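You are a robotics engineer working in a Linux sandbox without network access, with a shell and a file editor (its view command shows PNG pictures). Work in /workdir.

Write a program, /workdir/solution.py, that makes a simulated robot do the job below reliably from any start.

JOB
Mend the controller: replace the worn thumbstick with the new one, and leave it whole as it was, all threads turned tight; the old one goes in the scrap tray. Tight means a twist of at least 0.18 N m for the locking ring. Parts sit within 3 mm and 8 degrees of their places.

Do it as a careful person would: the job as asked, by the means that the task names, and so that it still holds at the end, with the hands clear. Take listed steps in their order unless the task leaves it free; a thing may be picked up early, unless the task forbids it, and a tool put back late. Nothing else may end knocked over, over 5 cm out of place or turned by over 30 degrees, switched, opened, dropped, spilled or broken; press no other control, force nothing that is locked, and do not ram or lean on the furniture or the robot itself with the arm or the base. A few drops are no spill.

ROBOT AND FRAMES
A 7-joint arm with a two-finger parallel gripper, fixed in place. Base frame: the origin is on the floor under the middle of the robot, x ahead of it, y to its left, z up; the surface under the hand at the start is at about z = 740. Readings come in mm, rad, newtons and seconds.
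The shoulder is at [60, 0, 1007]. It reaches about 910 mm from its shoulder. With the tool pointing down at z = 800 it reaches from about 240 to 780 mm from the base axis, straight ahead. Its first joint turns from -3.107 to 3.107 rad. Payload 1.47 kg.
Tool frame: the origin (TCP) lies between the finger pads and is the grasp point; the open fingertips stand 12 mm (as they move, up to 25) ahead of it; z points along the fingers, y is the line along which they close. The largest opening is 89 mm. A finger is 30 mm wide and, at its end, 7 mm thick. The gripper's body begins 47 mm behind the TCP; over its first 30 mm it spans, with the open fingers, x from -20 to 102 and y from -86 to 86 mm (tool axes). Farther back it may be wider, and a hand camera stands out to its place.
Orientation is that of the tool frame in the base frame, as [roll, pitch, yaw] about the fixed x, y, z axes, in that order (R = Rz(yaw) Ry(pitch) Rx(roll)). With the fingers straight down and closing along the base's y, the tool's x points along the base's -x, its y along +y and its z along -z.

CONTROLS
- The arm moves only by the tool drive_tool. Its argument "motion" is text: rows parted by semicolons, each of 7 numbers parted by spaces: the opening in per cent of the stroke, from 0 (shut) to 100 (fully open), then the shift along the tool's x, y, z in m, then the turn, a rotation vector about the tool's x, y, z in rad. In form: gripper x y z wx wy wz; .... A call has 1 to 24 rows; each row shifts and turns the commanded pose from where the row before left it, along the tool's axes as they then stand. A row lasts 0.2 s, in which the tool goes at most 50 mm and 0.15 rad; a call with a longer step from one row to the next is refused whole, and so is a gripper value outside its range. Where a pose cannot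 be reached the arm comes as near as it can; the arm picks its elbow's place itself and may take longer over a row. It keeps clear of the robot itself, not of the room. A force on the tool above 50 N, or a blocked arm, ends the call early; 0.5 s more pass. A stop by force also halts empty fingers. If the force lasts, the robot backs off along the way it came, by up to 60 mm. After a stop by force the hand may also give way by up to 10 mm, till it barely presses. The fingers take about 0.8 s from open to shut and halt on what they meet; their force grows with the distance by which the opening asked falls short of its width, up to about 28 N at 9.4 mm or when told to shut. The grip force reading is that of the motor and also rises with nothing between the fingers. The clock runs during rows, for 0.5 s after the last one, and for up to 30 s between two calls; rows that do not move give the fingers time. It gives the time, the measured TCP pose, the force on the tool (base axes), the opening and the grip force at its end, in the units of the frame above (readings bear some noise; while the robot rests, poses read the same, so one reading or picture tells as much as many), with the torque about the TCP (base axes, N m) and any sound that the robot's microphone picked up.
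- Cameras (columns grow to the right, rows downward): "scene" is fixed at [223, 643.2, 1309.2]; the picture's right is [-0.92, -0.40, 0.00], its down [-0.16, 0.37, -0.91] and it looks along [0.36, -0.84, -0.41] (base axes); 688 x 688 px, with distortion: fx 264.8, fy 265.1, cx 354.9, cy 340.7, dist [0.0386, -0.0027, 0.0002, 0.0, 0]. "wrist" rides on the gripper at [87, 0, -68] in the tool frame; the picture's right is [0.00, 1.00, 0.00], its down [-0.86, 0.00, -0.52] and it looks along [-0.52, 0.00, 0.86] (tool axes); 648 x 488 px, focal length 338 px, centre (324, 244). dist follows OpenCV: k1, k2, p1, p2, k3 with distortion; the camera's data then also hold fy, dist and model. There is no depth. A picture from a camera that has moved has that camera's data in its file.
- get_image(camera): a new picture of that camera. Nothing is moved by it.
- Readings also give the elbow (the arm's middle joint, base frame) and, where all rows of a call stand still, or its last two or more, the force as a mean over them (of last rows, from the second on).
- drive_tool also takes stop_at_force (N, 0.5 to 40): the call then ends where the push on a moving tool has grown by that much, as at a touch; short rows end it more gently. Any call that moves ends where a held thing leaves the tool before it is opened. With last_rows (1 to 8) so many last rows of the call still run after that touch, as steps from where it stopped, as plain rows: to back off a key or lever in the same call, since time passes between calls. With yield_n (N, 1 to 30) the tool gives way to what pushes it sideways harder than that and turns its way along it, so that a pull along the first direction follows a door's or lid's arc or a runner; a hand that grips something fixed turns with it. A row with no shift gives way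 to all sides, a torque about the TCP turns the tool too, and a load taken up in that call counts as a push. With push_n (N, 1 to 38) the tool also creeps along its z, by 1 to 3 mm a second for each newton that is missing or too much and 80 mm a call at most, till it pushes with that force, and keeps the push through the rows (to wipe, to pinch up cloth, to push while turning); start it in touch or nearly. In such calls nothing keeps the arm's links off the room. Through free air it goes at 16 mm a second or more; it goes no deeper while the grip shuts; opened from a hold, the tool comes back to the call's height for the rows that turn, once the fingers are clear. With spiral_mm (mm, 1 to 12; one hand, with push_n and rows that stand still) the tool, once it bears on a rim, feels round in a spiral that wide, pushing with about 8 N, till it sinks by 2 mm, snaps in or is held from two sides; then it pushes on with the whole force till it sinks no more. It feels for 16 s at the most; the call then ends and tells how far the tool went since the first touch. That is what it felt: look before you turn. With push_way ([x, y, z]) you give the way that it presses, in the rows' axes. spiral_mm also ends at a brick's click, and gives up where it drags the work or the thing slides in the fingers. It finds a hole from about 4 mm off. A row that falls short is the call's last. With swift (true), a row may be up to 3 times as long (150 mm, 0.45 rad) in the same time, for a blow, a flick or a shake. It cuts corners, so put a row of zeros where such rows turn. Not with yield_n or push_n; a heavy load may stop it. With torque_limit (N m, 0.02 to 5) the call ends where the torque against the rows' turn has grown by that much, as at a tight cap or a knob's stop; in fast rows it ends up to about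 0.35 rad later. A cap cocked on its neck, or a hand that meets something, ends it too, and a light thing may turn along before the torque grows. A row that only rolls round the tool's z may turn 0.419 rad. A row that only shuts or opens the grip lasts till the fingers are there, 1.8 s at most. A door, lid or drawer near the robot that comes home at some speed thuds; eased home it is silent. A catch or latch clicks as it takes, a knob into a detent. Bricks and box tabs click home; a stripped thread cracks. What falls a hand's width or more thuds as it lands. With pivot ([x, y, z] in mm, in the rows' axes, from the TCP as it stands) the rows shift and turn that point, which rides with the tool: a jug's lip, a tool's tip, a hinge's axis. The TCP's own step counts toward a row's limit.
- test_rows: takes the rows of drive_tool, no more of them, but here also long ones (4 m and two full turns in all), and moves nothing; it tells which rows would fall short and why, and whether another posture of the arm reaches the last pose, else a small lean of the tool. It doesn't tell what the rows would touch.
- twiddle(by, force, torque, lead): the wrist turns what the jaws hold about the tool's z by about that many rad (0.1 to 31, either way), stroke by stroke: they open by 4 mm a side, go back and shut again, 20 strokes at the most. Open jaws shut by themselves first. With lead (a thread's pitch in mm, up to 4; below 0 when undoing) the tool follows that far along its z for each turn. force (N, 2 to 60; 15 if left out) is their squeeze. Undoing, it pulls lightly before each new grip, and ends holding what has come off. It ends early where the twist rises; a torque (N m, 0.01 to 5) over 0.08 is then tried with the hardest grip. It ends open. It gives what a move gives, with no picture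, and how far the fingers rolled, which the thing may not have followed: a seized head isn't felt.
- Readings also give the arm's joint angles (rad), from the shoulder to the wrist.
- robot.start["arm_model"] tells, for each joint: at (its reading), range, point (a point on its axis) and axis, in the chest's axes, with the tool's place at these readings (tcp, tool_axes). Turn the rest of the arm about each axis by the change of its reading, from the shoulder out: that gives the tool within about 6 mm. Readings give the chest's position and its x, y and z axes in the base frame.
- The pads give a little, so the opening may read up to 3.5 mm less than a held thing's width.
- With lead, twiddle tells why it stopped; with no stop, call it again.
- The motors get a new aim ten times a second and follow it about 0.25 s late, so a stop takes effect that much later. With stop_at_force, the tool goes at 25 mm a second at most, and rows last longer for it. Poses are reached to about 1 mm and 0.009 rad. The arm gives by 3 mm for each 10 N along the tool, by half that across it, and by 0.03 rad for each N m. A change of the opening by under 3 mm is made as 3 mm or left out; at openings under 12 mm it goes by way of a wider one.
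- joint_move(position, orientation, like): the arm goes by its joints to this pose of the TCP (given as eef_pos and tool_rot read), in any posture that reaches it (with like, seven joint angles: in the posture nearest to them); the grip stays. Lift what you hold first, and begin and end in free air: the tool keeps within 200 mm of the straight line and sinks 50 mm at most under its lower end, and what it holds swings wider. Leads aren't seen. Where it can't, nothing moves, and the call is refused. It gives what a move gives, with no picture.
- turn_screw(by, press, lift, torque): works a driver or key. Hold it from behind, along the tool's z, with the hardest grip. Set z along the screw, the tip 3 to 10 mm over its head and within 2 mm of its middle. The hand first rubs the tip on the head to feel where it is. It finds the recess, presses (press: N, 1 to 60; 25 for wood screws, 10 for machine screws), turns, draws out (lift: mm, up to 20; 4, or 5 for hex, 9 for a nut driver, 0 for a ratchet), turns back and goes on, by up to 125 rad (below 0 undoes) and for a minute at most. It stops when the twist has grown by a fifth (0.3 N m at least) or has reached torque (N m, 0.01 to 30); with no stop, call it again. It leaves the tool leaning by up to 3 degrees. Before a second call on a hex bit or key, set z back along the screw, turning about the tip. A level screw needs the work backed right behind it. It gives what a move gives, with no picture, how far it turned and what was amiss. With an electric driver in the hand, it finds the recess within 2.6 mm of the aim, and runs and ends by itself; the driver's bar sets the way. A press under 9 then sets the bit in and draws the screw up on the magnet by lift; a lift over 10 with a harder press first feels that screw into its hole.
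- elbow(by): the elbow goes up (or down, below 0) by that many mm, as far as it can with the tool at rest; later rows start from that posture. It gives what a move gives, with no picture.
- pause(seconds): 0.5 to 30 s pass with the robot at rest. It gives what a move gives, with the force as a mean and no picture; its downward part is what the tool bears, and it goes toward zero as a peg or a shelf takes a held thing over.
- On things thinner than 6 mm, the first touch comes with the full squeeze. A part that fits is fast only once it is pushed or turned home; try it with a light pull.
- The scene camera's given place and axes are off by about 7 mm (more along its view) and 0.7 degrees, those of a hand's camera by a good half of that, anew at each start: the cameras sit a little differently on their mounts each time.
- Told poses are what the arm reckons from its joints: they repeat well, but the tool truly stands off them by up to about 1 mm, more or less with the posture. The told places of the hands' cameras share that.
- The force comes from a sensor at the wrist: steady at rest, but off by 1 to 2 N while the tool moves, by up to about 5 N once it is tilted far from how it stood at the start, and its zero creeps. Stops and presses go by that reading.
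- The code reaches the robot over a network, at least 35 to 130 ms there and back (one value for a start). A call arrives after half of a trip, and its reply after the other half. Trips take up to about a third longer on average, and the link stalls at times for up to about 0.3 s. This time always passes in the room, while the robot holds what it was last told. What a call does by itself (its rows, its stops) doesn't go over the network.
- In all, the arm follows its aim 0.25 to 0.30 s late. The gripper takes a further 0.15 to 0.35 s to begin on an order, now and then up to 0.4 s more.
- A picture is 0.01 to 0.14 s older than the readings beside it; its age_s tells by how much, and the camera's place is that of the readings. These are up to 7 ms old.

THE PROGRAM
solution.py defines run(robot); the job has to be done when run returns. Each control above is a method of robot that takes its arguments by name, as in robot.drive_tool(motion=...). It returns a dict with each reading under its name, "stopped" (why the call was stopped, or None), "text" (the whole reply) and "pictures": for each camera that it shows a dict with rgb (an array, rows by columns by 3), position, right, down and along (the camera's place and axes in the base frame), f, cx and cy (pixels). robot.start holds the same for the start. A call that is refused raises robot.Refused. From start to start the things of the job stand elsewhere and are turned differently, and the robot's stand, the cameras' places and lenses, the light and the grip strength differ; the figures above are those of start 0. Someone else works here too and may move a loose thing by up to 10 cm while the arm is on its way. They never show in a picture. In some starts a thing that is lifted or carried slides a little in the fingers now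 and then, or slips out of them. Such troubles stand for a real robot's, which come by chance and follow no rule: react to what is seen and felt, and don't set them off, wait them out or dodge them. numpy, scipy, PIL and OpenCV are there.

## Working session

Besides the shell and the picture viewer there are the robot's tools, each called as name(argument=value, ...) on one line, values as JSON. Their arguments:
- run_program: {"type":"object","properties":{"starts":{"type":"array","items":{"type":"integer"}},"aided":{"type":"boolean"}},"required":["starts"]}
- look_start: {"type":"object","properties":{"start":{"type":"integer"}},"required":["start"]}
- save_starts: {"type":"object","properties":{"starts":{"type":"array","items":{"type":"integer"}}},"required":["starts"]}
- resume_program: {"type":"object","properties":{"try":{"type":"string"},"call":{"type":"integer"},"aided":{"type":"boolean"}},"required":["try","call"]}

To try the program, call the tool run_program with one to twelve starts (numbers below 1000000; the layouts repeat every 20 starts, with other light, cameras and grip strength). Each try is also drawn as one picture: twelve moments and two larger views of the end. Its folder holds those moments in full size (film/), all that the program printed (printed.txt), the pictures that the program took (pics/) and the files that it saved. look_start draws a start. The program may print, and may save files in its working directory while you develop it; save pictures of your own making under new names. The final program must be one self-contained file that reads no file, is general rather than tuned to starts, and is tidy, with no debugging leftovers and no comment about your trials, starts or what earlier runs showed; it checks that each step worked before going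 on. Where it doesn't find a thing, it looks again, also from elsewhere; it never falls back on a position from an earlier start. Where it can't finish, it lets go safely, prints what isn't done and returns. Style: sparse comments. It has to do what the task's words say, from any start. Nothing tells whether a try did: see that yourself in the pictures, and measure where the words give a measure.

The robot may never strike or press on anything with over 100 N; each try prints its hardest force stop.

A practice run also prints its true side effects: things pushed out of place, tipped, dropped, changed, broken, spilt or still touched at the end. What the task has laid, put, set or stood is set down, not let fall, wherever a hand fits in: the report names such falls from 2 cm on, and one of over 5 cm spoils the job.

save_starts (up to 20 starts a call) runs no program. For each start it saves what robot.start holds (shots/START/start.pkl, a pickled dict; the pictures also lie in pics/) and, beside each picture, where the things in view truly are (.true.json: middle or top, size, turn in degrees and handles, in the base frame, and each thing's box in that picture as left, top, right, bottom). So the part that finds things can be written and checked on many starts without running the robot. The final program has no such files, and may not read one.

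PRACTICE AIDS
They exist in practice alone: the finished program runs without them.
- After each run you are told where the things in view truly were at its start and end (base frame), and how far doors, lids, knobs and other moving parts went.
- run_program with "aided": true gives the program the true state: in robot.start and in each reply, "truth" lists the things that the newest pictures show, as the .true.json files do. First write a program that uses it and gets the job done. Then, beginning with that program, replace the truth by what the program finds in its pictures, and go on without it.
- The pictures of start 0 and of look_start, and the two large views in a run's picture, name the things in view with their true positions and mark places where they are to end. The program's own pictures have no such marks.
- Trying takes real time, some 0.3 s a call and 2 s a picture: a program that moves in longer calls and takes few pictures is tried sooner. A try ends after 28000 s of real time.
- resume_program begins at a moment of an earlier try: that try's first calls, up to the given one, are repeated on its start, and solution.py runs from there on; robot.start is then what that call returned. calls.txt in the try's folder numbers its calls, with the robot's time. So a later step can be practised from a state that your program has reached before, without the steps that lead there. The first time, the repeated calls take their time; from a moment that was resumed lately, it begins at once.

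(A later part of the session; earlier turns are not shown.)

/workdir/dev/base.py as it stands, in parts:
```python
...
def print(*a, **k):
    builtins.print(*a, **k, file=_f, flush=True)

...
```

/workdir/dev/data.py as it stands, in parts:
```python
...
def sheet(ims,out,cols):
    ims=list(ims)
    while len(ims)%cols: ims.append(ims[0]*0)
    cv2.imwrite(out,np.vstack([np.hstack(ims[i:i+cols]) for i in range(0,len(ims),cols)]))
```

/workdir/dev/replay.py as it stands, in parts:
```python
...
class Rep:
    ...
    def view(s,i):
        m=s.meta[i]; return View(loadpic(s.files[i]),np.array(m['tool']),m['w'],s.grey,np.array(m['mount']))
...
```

```bash
cd /workdir; sed -n 322,345p src/job.py; ls runs | grep 027; cat dev/hooks.py dev/x_drop.py dev/story.sh dev/sum.sh
```

```text
    # ------------------------------------------------------------ taking and putting

    def grips(self, part):
        """Tool poses that could take the part as it lies, each with the width between the pads, the best first."""
        T, ahead = part.pose, bearing(part.pose[:3, 3])
        lying, far = 12 < tilt_of(T) < 168, reach_of(T @ pose(Z * part.waist)) > UPRIGHT_REACH
        if lying:
            heading = np.arctan2(T[1, 2], T[0, 2])
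        else:
            heading = ahead if far else self.heading + np.clip(wrap(yaw_of(T) - yaw_of(self.seat), part.period), -0.9, 1.1)
        ways = [(part.waist, swing, 0, part.width) for swing in np.radians([0, 90, -45, 45])]
        for height, swing, slide, width in part.side_grips if part.side_grips and tilt_of(T) > 50 else ways:
            off = np.clip(wrap(heading + swing - ahead, np.pi if far else 2 * np.pi), -2.9, 2.9)
            if far and abs(off) > 0.8:
                continue
            # Leaning adds reach, and keeps the camera off whatever stands behind the controller.
            lean = 0.52 * (far or (lying and abs(off) < 0.8 and reach_of(T) > reach_of(self.seat) + 10))
            tips = hand(apply(T, Z * height), ahead + off, lean) @ pose([slide, 0, min(part.bite, 5 if lean else 6 if lying else 10)])
            lift = max(0.0, self.table + 1.5 + 12 * np.sin(lean) - tips[2, 3])
            yield moved(tips, lift * (Z + tips[:3, 2] * [2, 2, 0])) @ pose(-Z * tip_ahead(width)), width

    def pick(self, part):
        def grip():
027_start11
027_start12
027_start13
027_start14
027_start15
027_start16
027_start17
027_start18
027_start19
027_start2
027_start5
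027_start9


# ==== dev instrumentation
import builtins as _b, json as _json, traceback as _tb, time as _time
np.set_printoptions(precision=2, suppress=True, linewidth=200)
_f = open('log.txt', 'w'); _T = {}; _N = [0]; _meta = []; _job = [None]
def _log(*a): _b.print(*a, file=_f, flush=True)
class _Proxy:
    def __init__(s, r): s._r = r; s.start = r.start; s.Refused = r.Refused
    def __getattr__(s, n):
        def call(**k):
            r = getattr(s._r, n)(**k); _N[0] += 1
            for t in r.get('truth') or []:
                if 'centre' in t: _T[t['name']] = t
            if n == 'get_image':
                j = _job[0]
                _meta.append(dict(call=_N[0], tool=j.arm.tool.tolist(), w=j.arm.width, mount=j.mount.tolist(), table=j.table, seat=None if j.seat is None else j.seat.tolist(), stack=[p.name for p in j.stack],
                                  held=j.held and j.held.name, in_hand=None if j.in_hand is None else j.in_hand.tolist(), poses={p.name: p.pose.tolist() for p in (j.ring, j.plate, j.new, j.worn) if p.pose is not None}, tray=j.tray and [j.tray[0], j.tray[1].tolist()], truth=r.get('truth')))
                _json.dump(_meta, open('meta.json', 'w')); _log('   #%d pic' % _N[0], len(_meta) - 1)
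            else:
                a = _job[0].arm
                extra = [l[:160] for l in r['text'].split('\n') if l.split(':')[0] not in ('time','eef_pos','tool_rot','ft_force','ft_torque','gripper_width','grasp_force','joint angles','elbow','chest position','chest axes',"joints allow a turn about the tool's z of", 'mean force') and not l.startswith('truth') and l != r['stopped']]
                _log('   #%d' % _N[0], 't%.0f' % r['time'], r['eef_pos'], r['tool_rot'], 'e', np.round(r['eef_pos'] - a.aim[:3, 3], 1), 'F', r.get('mean force', r['ft_force']), 'T', r['ft_torque'], 'w', r['gripper_width'], 'q', np.round(r['joint angles'], 1), *[f'{x}={v}' for x, v in k.items() if x not in ('motion', 'like', 'position', 'orientation')],
                     ('STOP ' + r['stopped'][:70].replace('the force on the tool changed by as much as was ask', 'touch')) if r['stopped'] else '', *['>> ' + e for e in extra])
            return r
        return call
def _err(name, T, period=None):
    t = _T.get(name)
    if t is None or T is None: return ''
    h = {'locking ring': 6.2, 'face plate': 9}.get(name, 14.6)
    return 'ERR %s yaw %.1f tilt %.1f/%s' % (np.round(apply(T, h * Z) - t['centre'], 1), np.degrees(wrap(yaw_of(T) - np.radians(t['yaw'] + 90), np.pi / 2)) if 'ring' not in name else 0, tilt_of(T), t['tilt'])
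_Q = []
_bf = best_fit
def best_fit(*a, **k):
    r = _bf(*a, **k); _Q.append(round(float(r[0]), 2)); return r
def _d(T): return None if T is None else '%s y%.1f t%.1f' % (np.round(T[:3, 3], 1), np.degrees(yaw_of(T)), tilt_of(T))
def _wrapm(name, after=None):
    f = getattr(Job, name)
    def g(s, *a, **k):
        p = [x.name for x in a if isinstance(x, Part)]
        if after is None: _log(name.upper(), *p)
        del _Q[:]
        try: r = f(s, *a, **k)
        except BaseException as e:
            _log('!!', name, *p, type(e).__name__, e); raise
        if after: _log(' ', name, *p, r if isinstance(r, (bool, np.bool_)) else '', _Q[:8], after(s, *a))
        elif r is not None: _log(' =', name, r)
        return r
    setattr(Job, name, g)
for _n in 'pick park scrap insert feel_in unscrew screw_on tighten turn_over withdraw'.split(): _wrapm(_n)
_wrapm('survey', lambda s: (_d(s.seat), _d(s.new.pose), s.tray[1][:2, 3], np.degrees(s.heading)))
_wrapm('touch_table', lambda s: s.table)
_wrapm('calibrate', lambda s: (_d(s.seat), s.mount[:3, 3], _err('face plate', s.seat @ pose(s.plate.place))))
_wrapm('see_controller', lambda s, v: (_d(s.seat), _T.get('controller body', {}).get('centre'), _T.get('controller body', {}).get('yaw')))
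_wrapm('see', lambda s, p, v: (_d(p.pose), _err(p.name, p.pose)))
_wrapm('see_in_hand', lambda s, v: (np.round(apply(s.in_hand, s.held.waist * Z) + [0, 0, s.held.bite - tip_ahead(s.held.width)], 1), np.round(np.degrees(s.in_hand[:2, 2]), 1), _err(s.held.name, v.tool @ s.in_hand)))
_wrapm('hunt'); _wrapm('hunt', lambda s, p: (_d(p.pose), _err(p.name, p.pose)))
_C = []
_cf = confirm
def confirm(*a):
    r = _cf(*a)
    if r[0] > 0.3: _log('   confirm %.2f' % r[0], _d(r[1]), _err(a[0].name, r[1]))
    return r
_wrapm('reach_down', lambda s, t: round(distance(s.arm.tool, t), 1))
_wrapm('is_seated', lambda s, p, t: (_d(inv(t) @ p.pose), _err(p.name, p.pose)))
_wrapm('hold', lambda s, p: (np.round(apply(s.in_hand, p.waist * Z) + [0, 0, p.bite - tip_ahead(p.width)], 1), _err(p.name, s.arm.tool @ s.in_hand)))
_wrapm('is_scrapped', lambda s: s.tray[1][:2, 3])
_init = Job.__init__
def _newinit(s, r): _job[0] = s; _init(s, r)
Job.__init__ = _newinit
_run = run
def run(robot):
    t = _time.process_time()
    try: _run(_Proxy(robot))
    except Exception: _log(_tb.format_exc()); _b.print('EXC', _tb.format_exc()[-300:])
    _log('cpu %.0f' % (_time.process_time() - t))
_rng = [None]; _carried = [0.0]; _left = [0]
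_hold = Job.hold
def _hold2(s, part):
    _hold(s, part)
    if _rng[0] is None:
        _rng[0] = np.random.default_rng(int(s.robot.start['pictures']['wrist']['rgb'].sum()) + SEED); _left[0] = DROPS
    r = _rng[0]; _carried[0] = 0.0
    s.arm.trouble = r.uniform(25, 330) if _left[0] and r.random() < CHANCE.get(part.name, 0) else None
Job.hold = _hold2
_drive = Arm.drive
def _drive2(s, rows, **o):
    if s.holding and getattr(s, 'trouble', None) and not o:
        for k, row in enumerate(rows):
            _carried[0] += 1000 * np.linalg.norm(row[:3])
            if _carried[0] > s.trouble:
                s.trouble = None; w = min(100, (s.width + 8) / 0.888); _left[0] -= 1
                R = [(0, *r) for r in rows[:max(0, k - 1)]] + [(w, *r) for r in rows[max(0, k - 1):k + 1]] + [(w, 0, 0, 0, 0, 0, 0)] * 4
                s.read(s.robot.drive_tool(motion='; '.join(' '.join(f'{v:.4f}' for v in r) for r in R[-24:])))
                s.aim = s.tool; s.holding = False; _log('PROVOKED', s.tool[:3, 3])
                raise Dropped
    return _drive(s, rows, **o)
Arm.drive = _drive2
SEED, DROPS = 2, 4
CHANCE = {'locking ring': 0.45, 'face plate': 0.45, 'worn thumbstick': 0.55, 'new thumbstick': 0.55}
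#!/bin/bash
# story.sh RUN [from-regex] [n]
sed -n "/${2:-PLAN}/,\$p" /workdir/runs/$1/log.txt | awk '/ pic /{p=$3; next} /STOP/&&!/torque/{print "    stop", $1, $3,$4,$5, substr($0,match($0,/ e \[/),22); next} /^   #/{next} /^  see|seated|scrapped/{print "p" p, $0; next} {print}' | sed 's/array//g; s/thumbstick/stick/; s/locking //; s/face //' | tr -s ' ' | cut -c1-${4:-150} | head -${3:-40}
#!/bin/bash
# sum.sh PREFIX : short summary of the logs of a batch
for d in /workdir/runs/$1_start*; do
  echo "== $(basename $d) $(grep -o 't[0-9]* ' $d/log.txt | tail -1) pics $(grep -c ' pic ' $d/log.txt) picks $(grep -c '^PICK' $d/log.txt) feel $(grep -c ^FEEL $d/log.txt) touches $(sed -n "/^FEEL/,/= feel/p" $d/log.txt | grep -c STOP) hunts $(grep -c '^HUNT' $d/log.txt) | $(tail -n 3 $d/printed.txt | cut -c1-150 | tr '\n' ' ')"
  grep -nE '^!!|False|Traceback|Error|>>' $d/log.txt | grep -v 'see_in_hand False' | cut -c1-170 | head -${2:-6}
done
```

```bash
cd /workdir; ls runs/027_start5; grep -il 'leant on' runs/02[67]*/*.txt; grep -h -i 'leant on\|blocked' runs/027*/log.txt | cut -c1-300 | head -20
```

```text
calls.txt
film
film.png
log.txt
meta.json
pics
printed.txt
solution.py
runs/026_start11/log.txt
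runs/026_start2/log.txt
runs/026_start5/log.txt
runs/026_start8/log.txt
runs/026_start9/log.txt
```

```bash
cd /workdir; grep -n '!!' runs/027_start5/log.txt | head; n=$(grep -n 'stopped on its way' runs/027_start5/log.txt | head -1 | cut -d: -f1); sed -n "$((n-40)),$((n+3))p" runs/027_start5/log.txt | cut -c1-260
```

```text
59:!! park locking ring Dropped 
113:!! park face plate Dropped 
252:!! park face plate Dropped 
303:!! turn_over Stuck the arm was stopped on its way
304:!! park face plate Stuck the arm was stopped on its way
   confirm 0.34 [590.  165.3 768.5] y-84.0 t95.2 ERR [ 39.8 -88.7  19.7] yaw -29.0 tilt 95.2/175
   confirm 0.34 [548.6 261.  762.2] y72.6 t164.3 ERR [-2.7 -4.   5.5] yaw 37.6 tilt 164.3/175
   #125 t305 [560.4, 202.6, 1030.3] [3.136, -0.002, 1.871] e [-0.3  0.4  0. ] F [-0.2, 0.6, -0.3] T [-0.1, -0.03, 0.0] w 88.8 q [ 0.4  0.2  0.   1.6  0.   1.3 -1.5] 
   #126 pic 28
   confirm 0.86 [550.  261.9 757.8] y-14.4 t176.7 ERR [-0.3 -1.4  0.8] yaw 40.6 tilt 176.7/175
   confirm 0.38 [634.6 162.1 762.8] y-106.5 t101.2 ERR [ 85.5 -92.2  13. ] yaw 38.5 tilt 101.2/175
   confirm 0.33 [597.9 164.3 758.2] y-43.7 t95.4 ERR [ 48.  -89.8   9.4] yaw 11.3 tilt 95.4/175
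   confirm 0.76 [549.8 262.4 758.6] y29.4 t172.3 ERR [-0.5 -1.7  1.7] yaw -5.6 tilt 172.3/175
   confirm 0.31 [593.9 165.4 770. ] y-113.5 t96.0 ERR [ 43.9 -88.6  21. ] yaw 31.5 tilt 96.0/175
   confirm 0.35 [634.3 162.1 763.2] y-78.7 t101.3 ERR [ 85.2 -92.1  13.5] yaw -23.7 tilt 101.3/175
   confirm 0.31 [593.9 165.3 769.3] y-115.0 t96.3 ERR [ 43.8 -88.8  20.3] yaw 30.0 tilt 96.3/175
   confirm 0.51 [547.6 260.3 766.5] y68.9 t160.1 ERR [-3.9 -5.4 10.1] yaw 33.9 tilt 160.1/175
   confirm 0.41 [549.2 262.9 763.6] y138.3 t169.8 ERR [ 0.5 -1.   6.8] yaw 13.3 tilt 169.8/175
   confirm 0.40 [549.2 263.  763.5] y138.1 t170.2 ERR [ 0.4 -1.   6.7] yaw 13.1 tilt 170.2/175
   confirm 0.54 [549.3 262.9 762.6] y132.5 t171.9 ERR [ 0.3 -0.9  5.7] yaw 7.5 tilt 171.9/175
   confirm 0.50 [617.1 163.7 758.1] y-100.9 t104.3 ERR [ 66.6 -90.6   7.9] yaw 44.1 tilt 104.3/175
   confirm 0.49 [617.1 163.8 758.3] y-103.9 t104.2 ERR [ 66.6 -90.5   8.1] yaw 41.1 tilt 104.2/175
   confirm 0.64 [549.6 262.6 759.1] y19.2 t176.2 ERR [ 0.1 -0.2  2.1] yaw -15.8 tilt 176.2/175
   confirm 0.63 [549.5 262.6 759.5] y6.8 t175.5 ERR [ 0.2 -0.2  2.5] yaw -28.2 tilt 175.5/175
   confirm 0.41 [557.8 260.4 769.7] y8.2 t171.7 ERR [ 6.5 -2.3 12.8] yaw -26.8 tilt 171.7/175
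  hunt face plate  [0.73, 0.27, 0.5, 0.6, 0.89, 0.45, 0.38, 0.88] ('[550.  261.9 757.8] y-14.4 t176.7', 'ERR [-0.3 -1.4  0.8] yaw 40.6 tilt 176.7/175')
PICK face plate
   #127 t310 [550.1, 261.5, 852.7] [3.137, -0.003, 1.305] e [0.5 0.  0.4] F [0.1, 0.0, 0.0] T [0.0, 0.01, 0.0] w 58.4 q [ 0.5  0.4 -0.   1.9  0.   0.9 -0.8] 
   #128 t311 [550.3, 260.4, 817.0] [3.137, -0.002, 1.305] e [ 0.7 -1.1  0.1] F [-0.2, 0.4, -0.3] T [-0.07, -0.03, 0.0] w 58.4 q [ 0.5  0.5 -0.   1.9  0.   0.8 -0.8] 
   #129 pic 29
  see face plate True [0.88, 0.87] ('[551.4 263.8 759.6] y-15.2 t175.1', 'ERR [0.7 0.3 2.7] yaw 39.8 tilt 175.1/175')
   #130 t312 [551.4, 263.7, 801.0] [3.138, -0.002, 1.288] e [0.8 0.4 0.2] F [0.0, 0.3, 0.2] T [-0.03, -0.01, 0.0] w 58.8 q [ 0.5  0.5 -0.   1.9  0.   0.8 -0.8] 
   #131 t315 [550.7, 262.3, 779.2] [3.138, 0.0, 1.288] e [ 0.1 -0.9  0.5] F [0.1, 0.0, -0.4] T [-0.01, 0.01, 0.01] w 58.4 q [ 0.5  0.5 -0.   1.9  0.   0.7 -0.8] stop_at_force=4 
   #132 t317 [550.9, 263.6, 773.2] [3.136, 0.0, 1.291] e [0.3 0.3 4.5] F [-0.4, 0.5, 1.2] T [-0.05, -0.03, 0.0] w 58.4 q [ 0.5  0.6 -0.   1.9  0.   0.7 -0.8] stop_at_force=4 STOP stopped in row 5: touche
   #133 t317 [550.0, 262.9, 774.1] [3.138, 0.002, 1.291] e [-0.9 -0.7 -0.1] F [-0.1, 0.3, 0.2] T [-0.05, -0.02, 0.0] w 58.8 q [ 0.5  0.5 -0.   1.9  0.   0.7 -0.8] 
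  reach_down True [] 5.4
   #134 pic 30
  see face plate True [0.75, 0.68] ('[551.3 263.2 758.4] y-15.1 t174.8', 'ERR [ 0.6 -0.3  1.4] yaw 39.9 tilt 174.8/175')
   #135 t320 [551.6, 262.9, 776.0] [-3.139, -0.002, 1.293] e [ 0.7 -0.7  1.8] F [0.1, 0.31, 2.35] T [-0.1, -0.11, 0.0] w 44.9 q [ 0.5  0.6 -0.   1.9  0.   0.7 -0.8] 
  hold face plate  [] (array([-0.6, -0.1,  8.5]), 'ERR [ 0.4  1.5 -0.6] yaw 41.9 tilt 174.8/169')
PARK face plate
TURN_OVER
   #136 t321 [550.9, 263.1, 851.1] [-3.135, 0.0, 1.291] e [ 0.  -0.5 -1.2] F [-0.1, 0.1, -0.7] T [-0.03, -0.01, -0.01] w 44.9 q [ 0.5  0.4 -0.   1.8  0.   0.9 -0.8] 
   #137 t323 [423.8, 149.0, 852.7] [-3.131, 0.45, 1.88] e [ 0.4 -1.3  0.4] F [-0.3, 0.5, -0.3] T [-0.08, -0.05, 0.01] w 44.9 q [ 0.6  0.  -0.   2.4 -0.5  1.  -0.9] 
   #138 t324 [422.5, 148.9, 795.6] [-3.131, 0.446, 1.878] e [-0.9 -1.5  0.2] F [-0.9, -0.2, 0.3] T [0.0, -0.11, 0.05] w 34.1 q [ 0.6  0.2 -0.   2.4 -0.6  0.8 -0.8] STOP stopped in row 2: the held thing left the tool; the commanded pose is 
!! turn_over Stuck the arm was stopped on its way
!! park face plate Stuck the arm was stopped on its way
WITHDRAW
PARK face plate
```

```bash
cd /workdir; grep -n '^!!\|^[A-Z_]\+ \|^[A-Z_]\+$' runs/027_start13/log.txt | cut -c1-120 | head -40; n=$(grep -n 'stopped on its way' runs/027_start13/log.txt | head -1 | cut -d: -f1); sed -n "$((n-22)),$((n+12))p" runs/027_start13/log.txt | grep -v confirm | cut -c1-260
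```

```text
21:UNSCREW
55:PARK locking ring
58:PROVOKED [664.4 136.1 851.9]
59:!! park locking ring Dropped 
60:HUNT locking ring
68:PICK locking ring
81:PARK locking ring
84:PROVOKED [635.7 106.  852.6]
85:!! park locking ring Dropped 
86:HUNT locking ring
95:PICK locking ring
108:PARK locking ring
109:TURN_OVER
125:PICK locking ring
132:HUNT locking ring
154:PARK locking ring
155:TURN_OVER
158:PROVOKED [509.6 332.  852.3]
159:!! turn_over Dropped 
160:!! park locking ring Dropped 
161:HUNT locking ring
169:PICK locking ring
182:PARK locking ring
183:TURN_OVER
196:!! turn_over Stuck the arm was stopped on its way
197:!! park locking ring Stuck the arm was stopped on its way
198:WITHDRAW
   #119 t230 [507.6, 329.9, 797.4] [-3.141, 0.0, 1.588] e [ 0.1 -0.9  0.1] F [0.1, 0.2, 0.2] T [-0.03, 0.02, 0.01] w 71.8 q [ 0.7  0.5 -0.1  1.9  0.   0.8 -1. ] 
   #120 t233 [507.2, 331.2, 774.8] [-3.141, 0.0, 1.588] e [-0.3  0.4 -0.4] F [0.1, 0.4, -0.1] T [-0.06, 0.02, 0.01] w 71.8 q [ 0.7  0.6 -0.1  1.9  0.   0.7 -1. ] stop_at_force=4 
   #121 t234 [507.6, 330.5, 765.0] [-3.141, 0.0, 1.588] e [ 0.2 -0.3 -0.2] F [0.1, 0.2, -0.1] T [-0.04, 0.02, 0.01] w 71.8 q [ 0.7  0.6 -0.1  1.9  0.   0.7 -1. ] stop_at_force=4 
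  reach_down True [] 0.4
   #122 pic 23
  see locking ring True [0.96] ('[506.9 331.3 753.3] y-16.0 t179.3', 'ERR [-0.   0.3  1.1] yaw 0.0 tilt 179.3/180')
   #123 t236 [507.2, 330.6, 765.4] [3.138, 0.002, 1.583] e [-0.2 -0.2  0.2] F [0.17, 0.3, 0.05] T [-0.06, 0.03, 0.01] w 56.3 q [ 0.7  0.6 -0.1  1.9  0.   0.7 -1. ] 
  hold locking ring  [] (array([ 0.8, -0. , -0.4]), 'ERR [ 0.3 -0.7  1.1] yaw 0.0 tilt 179.3/180')
PARK locking ring
TURN_OVER
   #124 t238 [507.4, 330.0, 852.2] [3.138, 0.003, 1.583] e [-0.  -0.8 -0.1] F [0.1, 0.5, -0.2] T [-0.08, 0.02, 0.01] w 56.3 q [ 0.7  0.4 -0.1  1.8  0.   0.9 -1. ] 
   #125 t240 [509.8, 330.5, 852.3] [3.136, 0.454, 2.114] e [ 0.  -0.4 -0. ] F [-0.1, 0.3, 0.1] T [-0.04, -0.01, 0.01] w 56.3 q [ 0.9  0.5 -0.1  1.7 -0.4  1.1 -1.1] 
   #126 t241 [509.9, 331.1, 793.8] [3.135, 0.452, 2.112] e [ 0.1  0.2 -0.1] F [0.2, 0.5, 0.2] T [-0.05, 0.02, -0.01] w 56.3 q [ 0.9  0.6 -0.1  1.8 -0.5  0.9 -1. ] 
   #127 t246 [510.1, 329.9, 766.6] [-3.136, 0.448, 2.124] e [ 0.3 -1.   7.6] F [-0.1, 0.1, 1.0] T [-0.01, -0.01, 0.01] w 56.3 q [ 0.9  0.7 -0.1  1.8 -0.5  0.9 -1. ] stop_at_force=7 STOP stopped in row 22: touch
   #128 t247 [509.2, 329.8, 851.5] [-3.135, 0.448, 2.124] e [-0.9 -0.1 -0.8] F [0.0, 0.0, -0.4] T [-0.02, -0.01, 0.0] w 56.3 q [ 0.9  0.5 -0.1  1.7 -0.4  1.1 -1.1] 
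   #129 t249 [522.8, 309.9, 852.7] [3.133, 0.004, 2.121] e [-0.3  0.7  0.4] F [0.3, 0.4, 0.0] T [-0.08, 0.04, 0.0] w 56.3 q [ 0.6  0.4  0.   1.8 -0.   0.9 -1.5] 
   #130 t251 [522.5, 310.0, 852.2] [3.135, -1.222, 2.127] e [-0.6  0.8 -0.1] F [0.1, 0.1, -0.5] T [0.04, 0.03, 0.04] w 56.3 q [-0.1  0.8  0.3  1.6  0.9  1.4 -2.3] 
   #131 t252 [523.2, 309.6, 797.2] [3.128, -1.22, 2.133] e [0.1 0.4 0.5] F [0.4, 0.0, 0.0] T [0.0, 0.03, 0.07] w 56.3 q [-0.   0.9  0.3  1.6  0.9  1.4 -2.4] 
   #132 t257 [522.4, 310.0, 773.9] [3.135, -1.22, 2.127] e [-0.7  0.8 12.3] F [-0.5, 0.0, 0.6] T [0.03, 0.05, 0.05] w 56.3 q [-0.   1.   0.3  1.5  0.9  1.4 -2.4] stop_at_force=7 STOP stopped in row 19: touch
   #133 t260 [526.4, 304.0, 773.6] [-3.14, -1.228, 2.131] e [-6.5 11.   5.7] F [-8.0, 12.8, 10.4] T [-0.04, 0.07, -0.02] w 56.3 q [-0.   1.   0.3  1.5  0.8  1.4 -2.4] 
   #134 t262 [526.4, 304.0, 773.6] [-3.14, -1.23, 2.133] e [0. 0. 0.] F [0.06, 0.77, 0.01] T [0.04, 0.03, 0.09] w 70.7 q [-0.   1.   0.3  1.5  0.8  1.4 -2.4] 
   #135 t263 [524.4, 301.1, 781.8] [-3.141, -1.317, 2.168] e [-27.1  37.   -8.6] F [0.2, 0.9, -0.9] T [0.06, 0.04, 0.11] w 70.7 q [-0.1  1.1  0.3  1.4  0.8  1.5 -2.4] STOP stopped in row 4: the force on the tool passed its limit at 62 N (the  >> stops so far: 
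!! turn_over Stuck the arm was stopped on its way
!! park locking ring Stuck the arm was stopped on its way
WITHDRAW
   #136 t264 [524.4, 301.3, 782.3] [-3.14, -1.293, 2.17] e [0.  0.2 0.5] F [0.07, 1.49, -0.76] T [0.17, 0.06, 0.15] w 84.7 q [-0.1  1.   0.3  1.4  0.8  1.5 -2.4]  >> stops so far: 1, the hardest at 62 N
   #137 t265 [523.1, 301.8, 852.7] [-3.135, -1.291, 2.161] e [-1.3  0.7  0.4] F [-0.1, 0.2, -0.1] T [0.01, 0.0, 0.04] w 84.7 q [-0.1  0.9  0.4  1.5  0.8  1.5 -2.3]  >> stops so far: 1, the hardest at 62 N
   #138 t268 [523.6, 302.5, 852.4] [-3.138, 0.025, 2.163] e [-0.8  1.4  0.1] F [-0.1, 0.5, -0.1] T [-0.08, -0.02, 0.01] w 84.7 q [ 0.5  0.4  0.1  1.8 -0.1  0.9 -1.5]  >> stops so far: 1, the hardest at 62 N
   #139 t270 [434.3, 249.9, 1030.6] [3.14, 0.026, 2.058] e [-3.2  5.   0.3] F [-0.2, 0.5, 0.2] T [-0.09, -0.02, 0.0] w 84.7 q [ 0.5 -0.1  0.1  2.  -0.   1.3 -1.5]  >> stops so far: 1, the hardest at 62 N
   #140 t271 [437.9, 245.8, 1030.6] [-3.138, -0.005, 2.058] e [0.4 0.9 0.3] F [-0.2, 0.6, 0.0] T [-0.1, -0.03, 0.01] w 84.7 q [ 0.5 -0.1  0.1  2.   0.   1.3 -1.5]  >> stops so far: 1, the hardest at 62 N
cpu 19
```

```bash
cd /workdir; grep -v 'confirm\|^   #' runs/027_start2/log.txt | sed -n '/PROVOKED/,$p' | sed 's/array//g' | tr -s ' ' | cut -c1-170 | head -70
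```

```text
PROVOKED [669.9 269.9 853.8]
!! insert new thumbstick Dropped 
HUNT new thumbstick
 hunt new thumbstick [0.95, 0.43, 0.29, 0.33, 0.95, 0.3, 0.36, 0.95] ('[665.7 277.1 741.2] y7.1 t0.7', 'ERR [ 0.5 -0.8 0.8] yaw 0.1 tilt 0.7/0')
PICK new thumbstick
 see new thumbstick True [0.93] ('[665.2 277.1 740. ] y7.5 t0.3', 'ERR [ 0.1 -0.9 -0.4] yaw 0.5 tilt 0.3/0')
 reach_down True [] 0.6
 see new thumbstick True [0.82, 0.82] ('[664.9 277. 739.8] y7.2 t0.4', 'ERR [-0.1 -0.9 -0.6] yaw 0.2 tilt 0.4/0')
 hold new thumbstick [] (([0.4, 0.1, 0. ]), 'ERR [ 0.3 -0.8 -0.5] yaw 0.2 tilt 0.4/1')
INSERT new thumbstick
 see_in_hand True [0.86] (([ 0.3, -0.1, -0. ]), ([0.5, 0.9]), 'ERR [-0.5 0. -0.5] yaw 0.6 tilt 0.9/1')
 see_controller True [0.82] ('[725. 199.6 769.9] y1.0 t0.0', [687.0, 199.0, 763.0], -89.0)
 see_in_hand True [0.83] (([ 0.1, -0.1, 0.1]), ([-0.5, 1.3]), 'ERR [-0.6 -0.3 -1.2] yaw 0.3 tilt 1.3/0')
FEEL_IN
 = feel_in True
 is_seated new thumbstick True [0.96] ('[ 0. -0.1 -1.2] y0.6 t0.1', 'ERR [-0.9 -0.4 -1.3] yaw 0.6 tilt 0.1/0')
 = insert True
PICK face plate
 see face plate True [0.96] ('[520.9 199.3 739.6] y2.6 t0.5', 'ERR [-0.1 -0.7 -0.4] yaw 0.6 tilt 0.5/0')
 reach_down True [] 0.8
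 see face plate True [0.91] ('[520.6 199.6 740.2] y2.2 t0.5', 'ERR [-0.4 -0.4 0.2] yaw 0.2 tilt 0.5/0')
 hold face plate [] (([-0. , 0. , -0.6]), 'ERR [-0.2 -1.7 -0.1] yaw 0.2 tilt 0.5/0')
INSERT face plate
PROVOKED [666.8 174.9 853.1]
!! insert face plate Dropped 
HUNT face plate
 hunt face plate [0.53, 0.44, 0.4, 0.51, 0.62, 0.36, 0.44, 0.7] ('[726.4 195.6 771.6] y113.2 t150.7', 'ERR [142.3 8.2 4.8] yaw 17.2 tilt 150.7/35')
PICK face plate
 see face plate True [0.74, 0.38] ('[730.1 195.2 770.1] y114.2 t150.7', 'ERR [146. 7.9 3.3] yaw 18.2 tilt 150.7/35')
 reach_down False [] 9.0
 see face plate True [0.73, 0.44] ('[729.5 195.3 769.5] y112.4 t151.0', 'ERR [145.3 7.9 2.7] yaw 16.4 tilt 151.0/35')
 reach_down False [] 8.0
 see face plate False [0.35, 0.46] ('[729.5 195.3 769.5] y112.4 t151.0', 'ERR [145.3 7.9 2.7] yaw 16.4 tilt 151.0/35')
HUNT face plate
 hunt face plate [0.1, 0.47, 0.44, 0.55, 0.74, 0.37, 0.33, 0.39] ('[720.6 205.2 776.3] y-34.4 t167.0', 'ERR [132.3 22.6 8.5] yaw -40.4 tilt 167.0/35')
 see face plate False [0.41, 0.1] ('[720.6 205.2 776.3] y-34.4 t167.0', 'ERR [132.3 22.6 8.5] yaw -40.4 tilt 167.0/35')
HUNT face plate
 hunt face plate [0.44, 0.57, 0.66, 0.38, 0.41, 0.43, 0.38, 0.41] ('[589.7 183.6 744.2] y-89.6 t8.2', 'ERR [ 3.4 0.6 -5.9] yaw -5.6 tilt 8.2/35')
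 see face plate False [0.26, 0.34] ('[589.7 183.6 744.2] y-89.6 t8.2', 'ERR [ 3.4 0.6 -5.9] yaw -5.6 tilt 8.2/35')
HUNT face plate
 hunt face plate [0.2, 0.2, 0.41, 0.41, 0.46, 0.45, 0.46, 0.4] ('[589.7 182.9 747.7] y-74.7 t6.0', 'ERR [ 3.2 -0.3 -2.4] yaw 9.3 tilt 6.0/35')
 see face plate False [0.28, 0.32] ('[589.7 182.9 747.7] y-74.7 t6.0', 'ERR [ 3.2 -0.3 -2.4] yaw 9.3 tilt 6.0/35')
HUNT face plate
 hunt face plate [0.17, 0.1, 0.32, 0.42, 0.44, 0.48, 0.41, 0.48] ('[658.1 243.4 787.4] y-90.6 t63.3', 'ERR [71.2 51.4 32.5] yaw -6.6 tilt 63.3/35')
 see face plate False [0.0] ('[658.1 243.4 787.4] y-90.6 t63.3', 'ERR [71.2 51.4 32.5] yaw -6.6 tilt 63.3/35')
HUNT face plate
 hunt face plate [0.7, 0.8, 0.55, 0.56, 0.41, 0.47, 0.66, 0.41] ('[657.2 242.7 787.8] y-90.2 t62.7', 'ERR [70.2 50.7 32.9] yaw -6.2 tilt 62.7/35')
 see face plate False [0.0] ('[657.2 242.7 787.8] y-90.2 t62.7', 'ERR [70.2 50.7 32.9] yaw -6.2 tilt 62.7/35')
HUNT face plate
 hunt face plate [0.72, 0.52, 0.7, 0.53, 0.49, 0.5, 0.6, 0.48] ('[589.9 183.8 747. ] y-74.6 t6.1', 'ERR [ 3.5 0.5 -3. ] yaw 9.4 tilt 6.1/35')
 see face plate False [0.3, 0.36] ('[589.9 183.8 747. ] y-74.6 t6.1', 'ERR [ 3.5 0.5 -3. ] yaw 9.4 tilt 6.1/35')
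HUNT face plate
 hunt face plate [0.35, 0.47, 0.48, 0.42, 0.43, 0.39, 0.47, 0.46] ('[666.3 237.2 775.3] y-90.3 t61.5', 'ERR [79.3 45.2 20.6] yaw -6.3 tilt 61.5/35')
 see face plate False [0.0] ('[666.3 237.2 775.3] y-90.3 t61.5', 'ERR [79.3 45.2 20.6] yaw -6.3 tilt 61.5/35')
HUNT face plate
 hunt face plate [0.93, 0.2, 0.59, 0.47, 0.48, 0.6, 0.44, 0.7] ('[666.1 236.8 773.5] y-90.1 t62.8', 'ERR [79.1 44.8 18.6] yaw -6.1 tilt 62.8/35')
 see face plate False [0.0] ('[666.1 236.8 773.5] y-90.1 t62.8', 'ERR [79.1 44.8 18.6] yaw -6.1 tilt 62.8/35')
HUNT face plate
 hunt face plate [0.59, 0.27, 0.57, 0.55, 0.5, 0.46, 0.64, 0.48] ('[667.9 238.7 777.1] y-83.8 t61.9', 'ERR [81.1 46.8 22.4] yaw 0.2 tilt 61.9/35')
 see face plate False [0.0] ('[667.9 238.7 777.1] y-83.8 t61.9', 'ERR [81.1 46.8 22.4] yaw 0.2 tilt 61.9/35')
HUNT face plate
 hunt face plate [0.63, 0.5, 0.8, 0.56, 0.59, 0.39, 0.45, 0.52] ('[660. 242.3 786.1] y-83.9 t63.1', 'ERR [73. 50.2 31.2] yaw 0.1 tilt 63.1/35')
!! pick face plate Stuck could not take the face plate
WITHDRAW
cpu 1340
```

```bash
cd /workdir; cat dev/replay.py | head -50; ls runs/027_start2/film | head -20
```

```text
import sys,glob,json,numpy as np,cv2
from data import loadpic,draw,sheet
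exec(open('/workdir/src/vision.py').read()+open('/workdir/src/job.py').read())
np.set_printoptions(precision=2,suppress=True,linewidth=180)
class Rep:
    def __init__(s,name):
        s.d='/workdir/runs/'+name; s.meta=json.load(open(s.d+'/meta.json'))
        s.files=sorted(glob.glob(s.d+'/pics/*wrist.png'))[1:]
        s.grey=np.median(loadpic(s.files[0])['rgb'][:300,100:-100].reshape(-1,3),0).astype(np.float32)
    def view(s,i):
        m=s.meta[i]; return View(loadpic(s.files[i]),np.array(m['tool']),m['w'],s.grey,np.array(m['mount']))
    def job(s,i):
        m=s.meta[i]; j=Job.__new__(Job); j.ring,j.plate,j.new,j.worn,j.whole=make_parts(); P={p.name:p for p in (j.ring,j.plate,j.new,j.worn)}
        j.stack=[P[n] for n in m['stack']]; j.table=m['table']; j.seat=m['seat'] and np.array(m['seat']); j.held=P.get(m['held']); j.in_hand=m['in_hand'] and np.array(m['in_hand']); j.heading=np.pi/2
        j.tray=m.get('tray') and ([tuple(p) for p in m['tray'][0]],np.array(m['tray'][1]))
        for n,T in m['poses'].items(): P[n].pose=np.array(T)
        return j
ring,plate,new,worn,whole=make_parts()
00_0s.png
01_48s.png
02_105s.png
03_172s.png
04_286s.png
05_483s.png
06_699s.png
07_953s.png
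08_1206s.png
09_1494s.png
10_1855s.png
11_2195s.png
```

```bash
cd /workdir/dev; export OMP_NUM_THREADS=1 OPENBLAS_NUM_THREADS=1; grep -n 'PROVOKED\| pic \|^HUNT' ../runs/027_start2/log.txt | sed -n '/666.8/,$p' | head -24 | tr '\n' ' '; sed -n '/def draw/,$p' data.py
```

```text
205:PROVOKED [666.8 174.9 853.1] 207:HUNT face plate 209:   #141 pic 27 211:   #143 pic 28 213:   #145 pic 29 220:   #147 pic 30 233:   #149 pic 31 239:   #151 pic 32 248:   #153 pic 33 288:   #156 pic 34 299:   #165 pic 35 310:   #174 pic 36 312:HUNT face plate 315:   #177 pic 37 317:   #179 pic 38 322:   #181 pic 39 332:   #183 pic 40 346:   #185 pic 41 364:   #187 pic 42 375:   #189 pic 43 416:   #191 pic 44 418:   #193 pic 45 454:   #196 pic 46 456:   #198 pic 47 def draw(shape,T,view,size=220,scale=3,centre=None):
    pts,n,w=edges(shape,T,view); px=view.project(apply(T,pts))
    c=(view.project(T[:3,3]+T[:3,2]*10) if centre is None else centre).astype(int)-size//2
    M=np.array([[scale,0,-scale*c[0]+(scale-1)/2],[0,scale,-scale*c[1]+(scale-1)/2]],float)
    im=cv2.warpAffine(np.clip(view.image*130,0,255).astype(np.uint8),M,(size*scale,size*scale),flags=cv2.INTER_CUBIC)[:,:,::-1].copy()
    for p in px: cv2.circle(im,tuple(np.round(M@[*p,1]).astype(int).tolist()),1,(0,255,255),-1)
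    return im
def sheet(ims,out,cols):
    ims=list(ims)
    while len(ims)%cols: ims.append(ims[0]*0)
    cv2.imwrite(out,np.vstack([np.hstack(ims[i:i+cols]) for i in range(0,len(ims),cols)]))
```

```bash
cd /workdir/dev; export OMP_NUM_THREADS=1 OPENBLAS_NUM_THREADS=1; python3 -c "
from replay import *
R=Rep('027_start2')
ims=[np.clip(R.view(i).image*130,0,255).astype(np.uint8)[:,:,::-1] for i in (27,28,29,30)]
sheet(ims,'/workdir/tmp/a.png',2)
print([t for t in R.meta[27]['truth'] if t['name']=='face plate'])
"
```

```text
[{'name': 'face plate', 'centre': [587.0, 184.0, 759.0], 'size': [49.0, 49.0, 18.0], 'yaw': -84.0, 'tilt': 35, 'foot_top_z': [736.0, 782.0]}]
```

View /workdir/tmp/a.png

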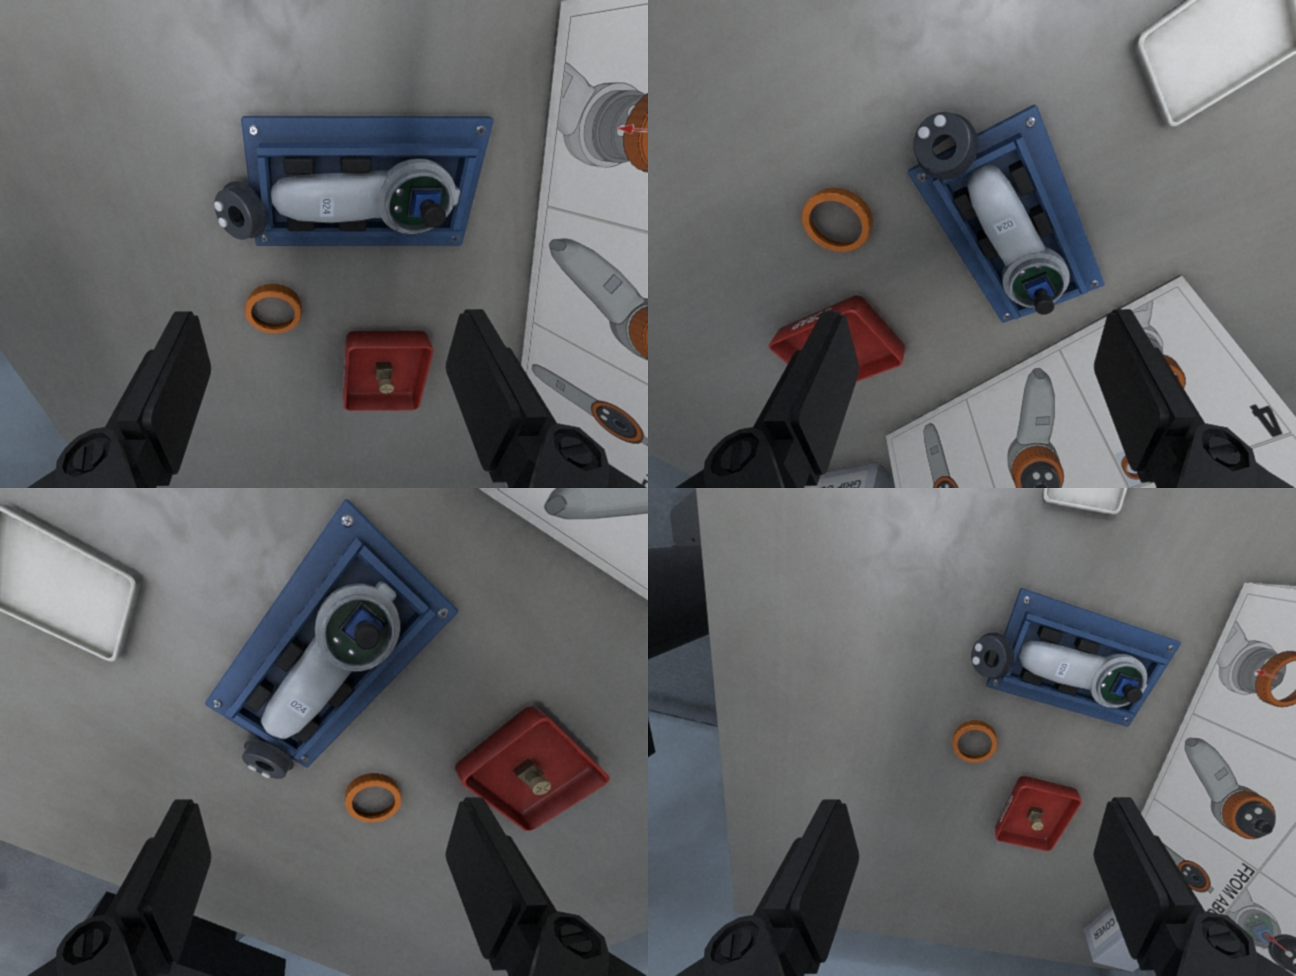

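```bash
cd /workdir/dev; cat hunts.py; ls ../runs | cut -d_ -f1 | uniq -c | tail -8; nproc; grep -v 'confirm\|^   #' ../runs/027_start17/log.txt | sed -n '/PROVOKED/,$p' | sed 's/array//g' | tr -s ' ' | grep -A45 'face plate Dropped' | cut -c1-150 | head -64
```

```text
import re,glob,sys,numpy as np,collections
true=collections.defaultdict(list); false=collections.defaultdict(list)
for f in sorted(glob.glob('/workdir/runs/%s_start*/log.txt'%sys.argv[1])):
    name=None
    for l in open(f):
        if l.startswith('HUNT'): name=l.split()[1]; t=[0]; fl=[0]; n=0
        elif name and ' pic ' in l: n+=1
        elif name and l.startswith('   confirm') and 'ERR' in l:
            q=float(l.split()[1]); e=np.linalg.norm([float(x) for x in l.split('ERR [')[1].split(']')[0].split()])
            (t if e<7 else fl).append(q)
        elif name and (l.startswith('  hunt') or l.startswith('!! hunt')):
            true[name].append('%.2f/%.2f(%d)'%(max(t),max(fl),n)); name=None
for k,v in true.items(): print(k,*v)
     12 020
     12 021
     12 022
      6 023
      1 024
      1 025
     12 026
     12 027
2
!! insert face plate Dropped 
HUNT face plate
 hunt face plate [0.52, 0.21, 0.23, 0.73, 0.67, 0.47, 0.47, 0.48] ('[602.3 370. 762.9] y-126.6 t161.1', 'ERR [-2.4 -0.2 1.4] yaw 22.4 tilt 161.1/161')
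PICK face plate
 see face plate True [0.97] ('[605.9 369.4 763.6] y-128.4 t161.8', 'ERR [ 1.2 -1. 2. ] yaw 20.6 tilt 161.8/161')
 reach_down True [] 0.8
 see face plate True [0.71, 0.45] ('[606.6 369.7 764.2] y-130.0 t162.1', 'ERR [ 2. -0.8 2.7] yaw 19.0 tilt 162.1/161')
 hold face plate [] (([1.1, 0. , 0.7]), 'ERR [2.1 0. 2.7] yaw 19.0 tilt 162.1/161')
INSERT face plate
PARK face plate
TURN_OVER
PROVOKED [586.1 366.3 852.5]
!! turn_over Dropped 
!! park face plate Dropped 
!! insert face plate Dropped 
HUNT face plate
 hunt face plate [0.22, 0.88, 0.17, 0.37, 0.44, 0.37, 0.25, 0.67] ('[567. 418.8 760.8] y113.5 t174.7', 'ERR [-0.9 -0. 3.8] yaw 4.5 tilt 174.7/175')
PICK face plate
 see face plate True [0.87, 0.52] ('[567.6 419.1 759.8] y117.1 t174.2', 'ERR [0. 0.3 2.9] yaw 8.1 tilt 174.2/175')
 reach_down True [] 3.5
 see face plate True [0.72, 0.43] ('[567.1 419.8 758.2] y115.0 t174.2', 'ERR [-0.5 1. 1.3] yaw 6.0 tilt 174.2/175')
 hold face plate [] (([ 2.1, -0.2, 9.2]), 'ERR [-0.8 0.3 -0.6] yaw 5.0 tilt 174.2/174')
INSERT face plate
PARK face plate
TURN_OVER
!! turn_over Dropped 
!! park face plate Dropped 
!! insert face plate Dropped 
HUNT face plate
 hunt face plate [0.99, 0.86, 0.62, 1.0, 0.51, 0.57, 1.0, 0.51] ('[548.8 212.9 770.4] y-75.5 t128.6', 'ERR [ 61.3 -581.1 16.8] yaw 15.5 tilt 128.6/175
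PICK face plate
 see face plate False [0.34, 0.19] ('[548.8 212.9 770.4] y-75.5 t128.6', 'ERR [ 61.3 -581.1 16.8] yaw 15.5 tilt 128.6/175')
HUNT face plate
 hunt face plate [0.63, 0.6, 0.7, 0.56, 0.44, 0.52, 0.54, 0.47] ('[620.2 205.4 773.4] y174.5 t9.8', 'ERR [ 134.6 -596.4 34.3] yaw -4.5 tilt 9.8/175')
 see face plate False [0.75] ('[620.2 205.4 773.4] y174.5 t9.8', 'ERR [ 134.6 -596.4 34.3] yaw -4.5 tilt 9.8/175')
HUNT face plate
 hunt face plate [0.53, 0.61, 0.57, 0.6, 0.61, 0.47, 0.51, 0.44] ('[560.2 244.2 793.1] y-97.8 t62.6', 'ERR [ 73.3 -564.8 49.2] yaw -6.8 tilt 62.6/175'
 see face plate False [0.0] ('[560.2 244.2 793.1] y-97.8 t62.6', 'ERR [ 73.3 -564.8 49.2] yaw -6.8 tilt 62.6/175')
HUNT face plate
 hunt face plate [0.61, 0.52, 0.27, 0.81, 0.68, 0.64, 0.62, 0.77] ('[560.5 243.8 792. ] y-88.5 t63.0', 'ERR [ 73.4 -565.2 48. ] yaw 2.5 tilt 63.0/175'
 see face plate False [0.0] ('[560.5 243.8 792. ] y-88.5 t63.0', 'ERR [ 73.4 -565.2 48. ] yaw 2.5 tilt 63.0/175')
HUNT face plate
 hunt face plate [0.55, 0.67, 0.48, 0.4, 0.47, 0.61, 0.44, 0.61] ('[582.2 226.7 758.8] y-91.6 t54.6', 'ERR [ 95.6 -581.7 16. ] yaw -0.6 tilt 54.6/175'
 see face plate False [0.0, 0.18] ('[582.2 226.7 758.8] y-91.6 t54.6', 'ERR [ 95.6 -581.7 16. ] yaw -0.6 tilt 54.6/175')
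HUNT face plate
 hunt face plate [0.58, 0.51, 0.68, 0.53, 0.62, 0.67, 0.73, 0.5] ('[624.1 204.3 772.1] y-177.2 t6.4', 'ERR [ 137.4 -597.6 33.1] yaw 3.8 tilt 6.4/175')
 see face plate False [0.39] ('[624.1 204.3 772.1] y-177.2 t6.4', 'ERR [ 137.4 -597.6 33.1] yaw 3.8 tilt 6.4/175')
HUNT face plate
 hunt face plate [0.63, 0.47, 0.44, 0.23, 0.49, 0.28, 0.23, 0.4] ('[547.4 216.4 774.5] y-83.1 t130.5', 'ERR [ 60.3 -577.8 20.7] yaw 7.9 tilt 130.5/175
 see face plate False [0.29, 0.28] ('[547.4 216.4 774.5] y-83.1 t130.5', 'ERR [ 60.3 -577.8 20.7] yaw 7.9 tilt 130.5/175')
HUNT face plate
 hunt face plate [0.57, 0.69, 0.47, 0.57, 0.8, 0.52, 0.42, 0.53] ('[576.5 229.5 764.3] y-81.0 t50.5', 'ERR [ 90. -578.4 22. ] yaw 10.0 tilt 50.5/175')
 see face plate False [0.0, 0.18] ('[576.5 229.5 764.3] y-81.0 t50.5', 'ERR [ 90. -578.4 22. ] yaw 10.0 tilt 50.5/175')
HUNT face plate
 hunt face plate [0.59, 0.23, 0.61, 0.42, 0.69, 0.56, 0.52, 0.69] ('[623.9 204. 776.6] y-110.0 t162.6', 'ERR [ 138.3 -594.7 20. ] yaw -19.0 tilt 162.6
 see face plate True [0.54, 0.32] ('[630.6 208.1 781.4] y-116.5 t163.4', 'ERR [ 145.3 -591. 24.8] yaw -25.5 tilt 163.4/175')
 reach_down True [] 1.2
 see face plate False [0.39] ('[630.6 208.1 781.4] y-116.5 t163.4', 'ERR [ 145.3 -591. 24.8] yaw -25.5 tilt 163.4/175')
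 hold face plate [] (([-0.2, -0. , 1.1]), 'ERR [ 145.6 -591.3 24.8] yaw -25.5 tilt 163.4/175')
INSERT face plate
PARK face plate
TURN_OVER
 see face plate False [0.45, 0.62] ('[487.7 342.5 740.3] y0.0 t0.0', 'ERR [ 0.7 -458.5 1.3] yaw 1.0 tilt 0.0/175')
 = park False
```

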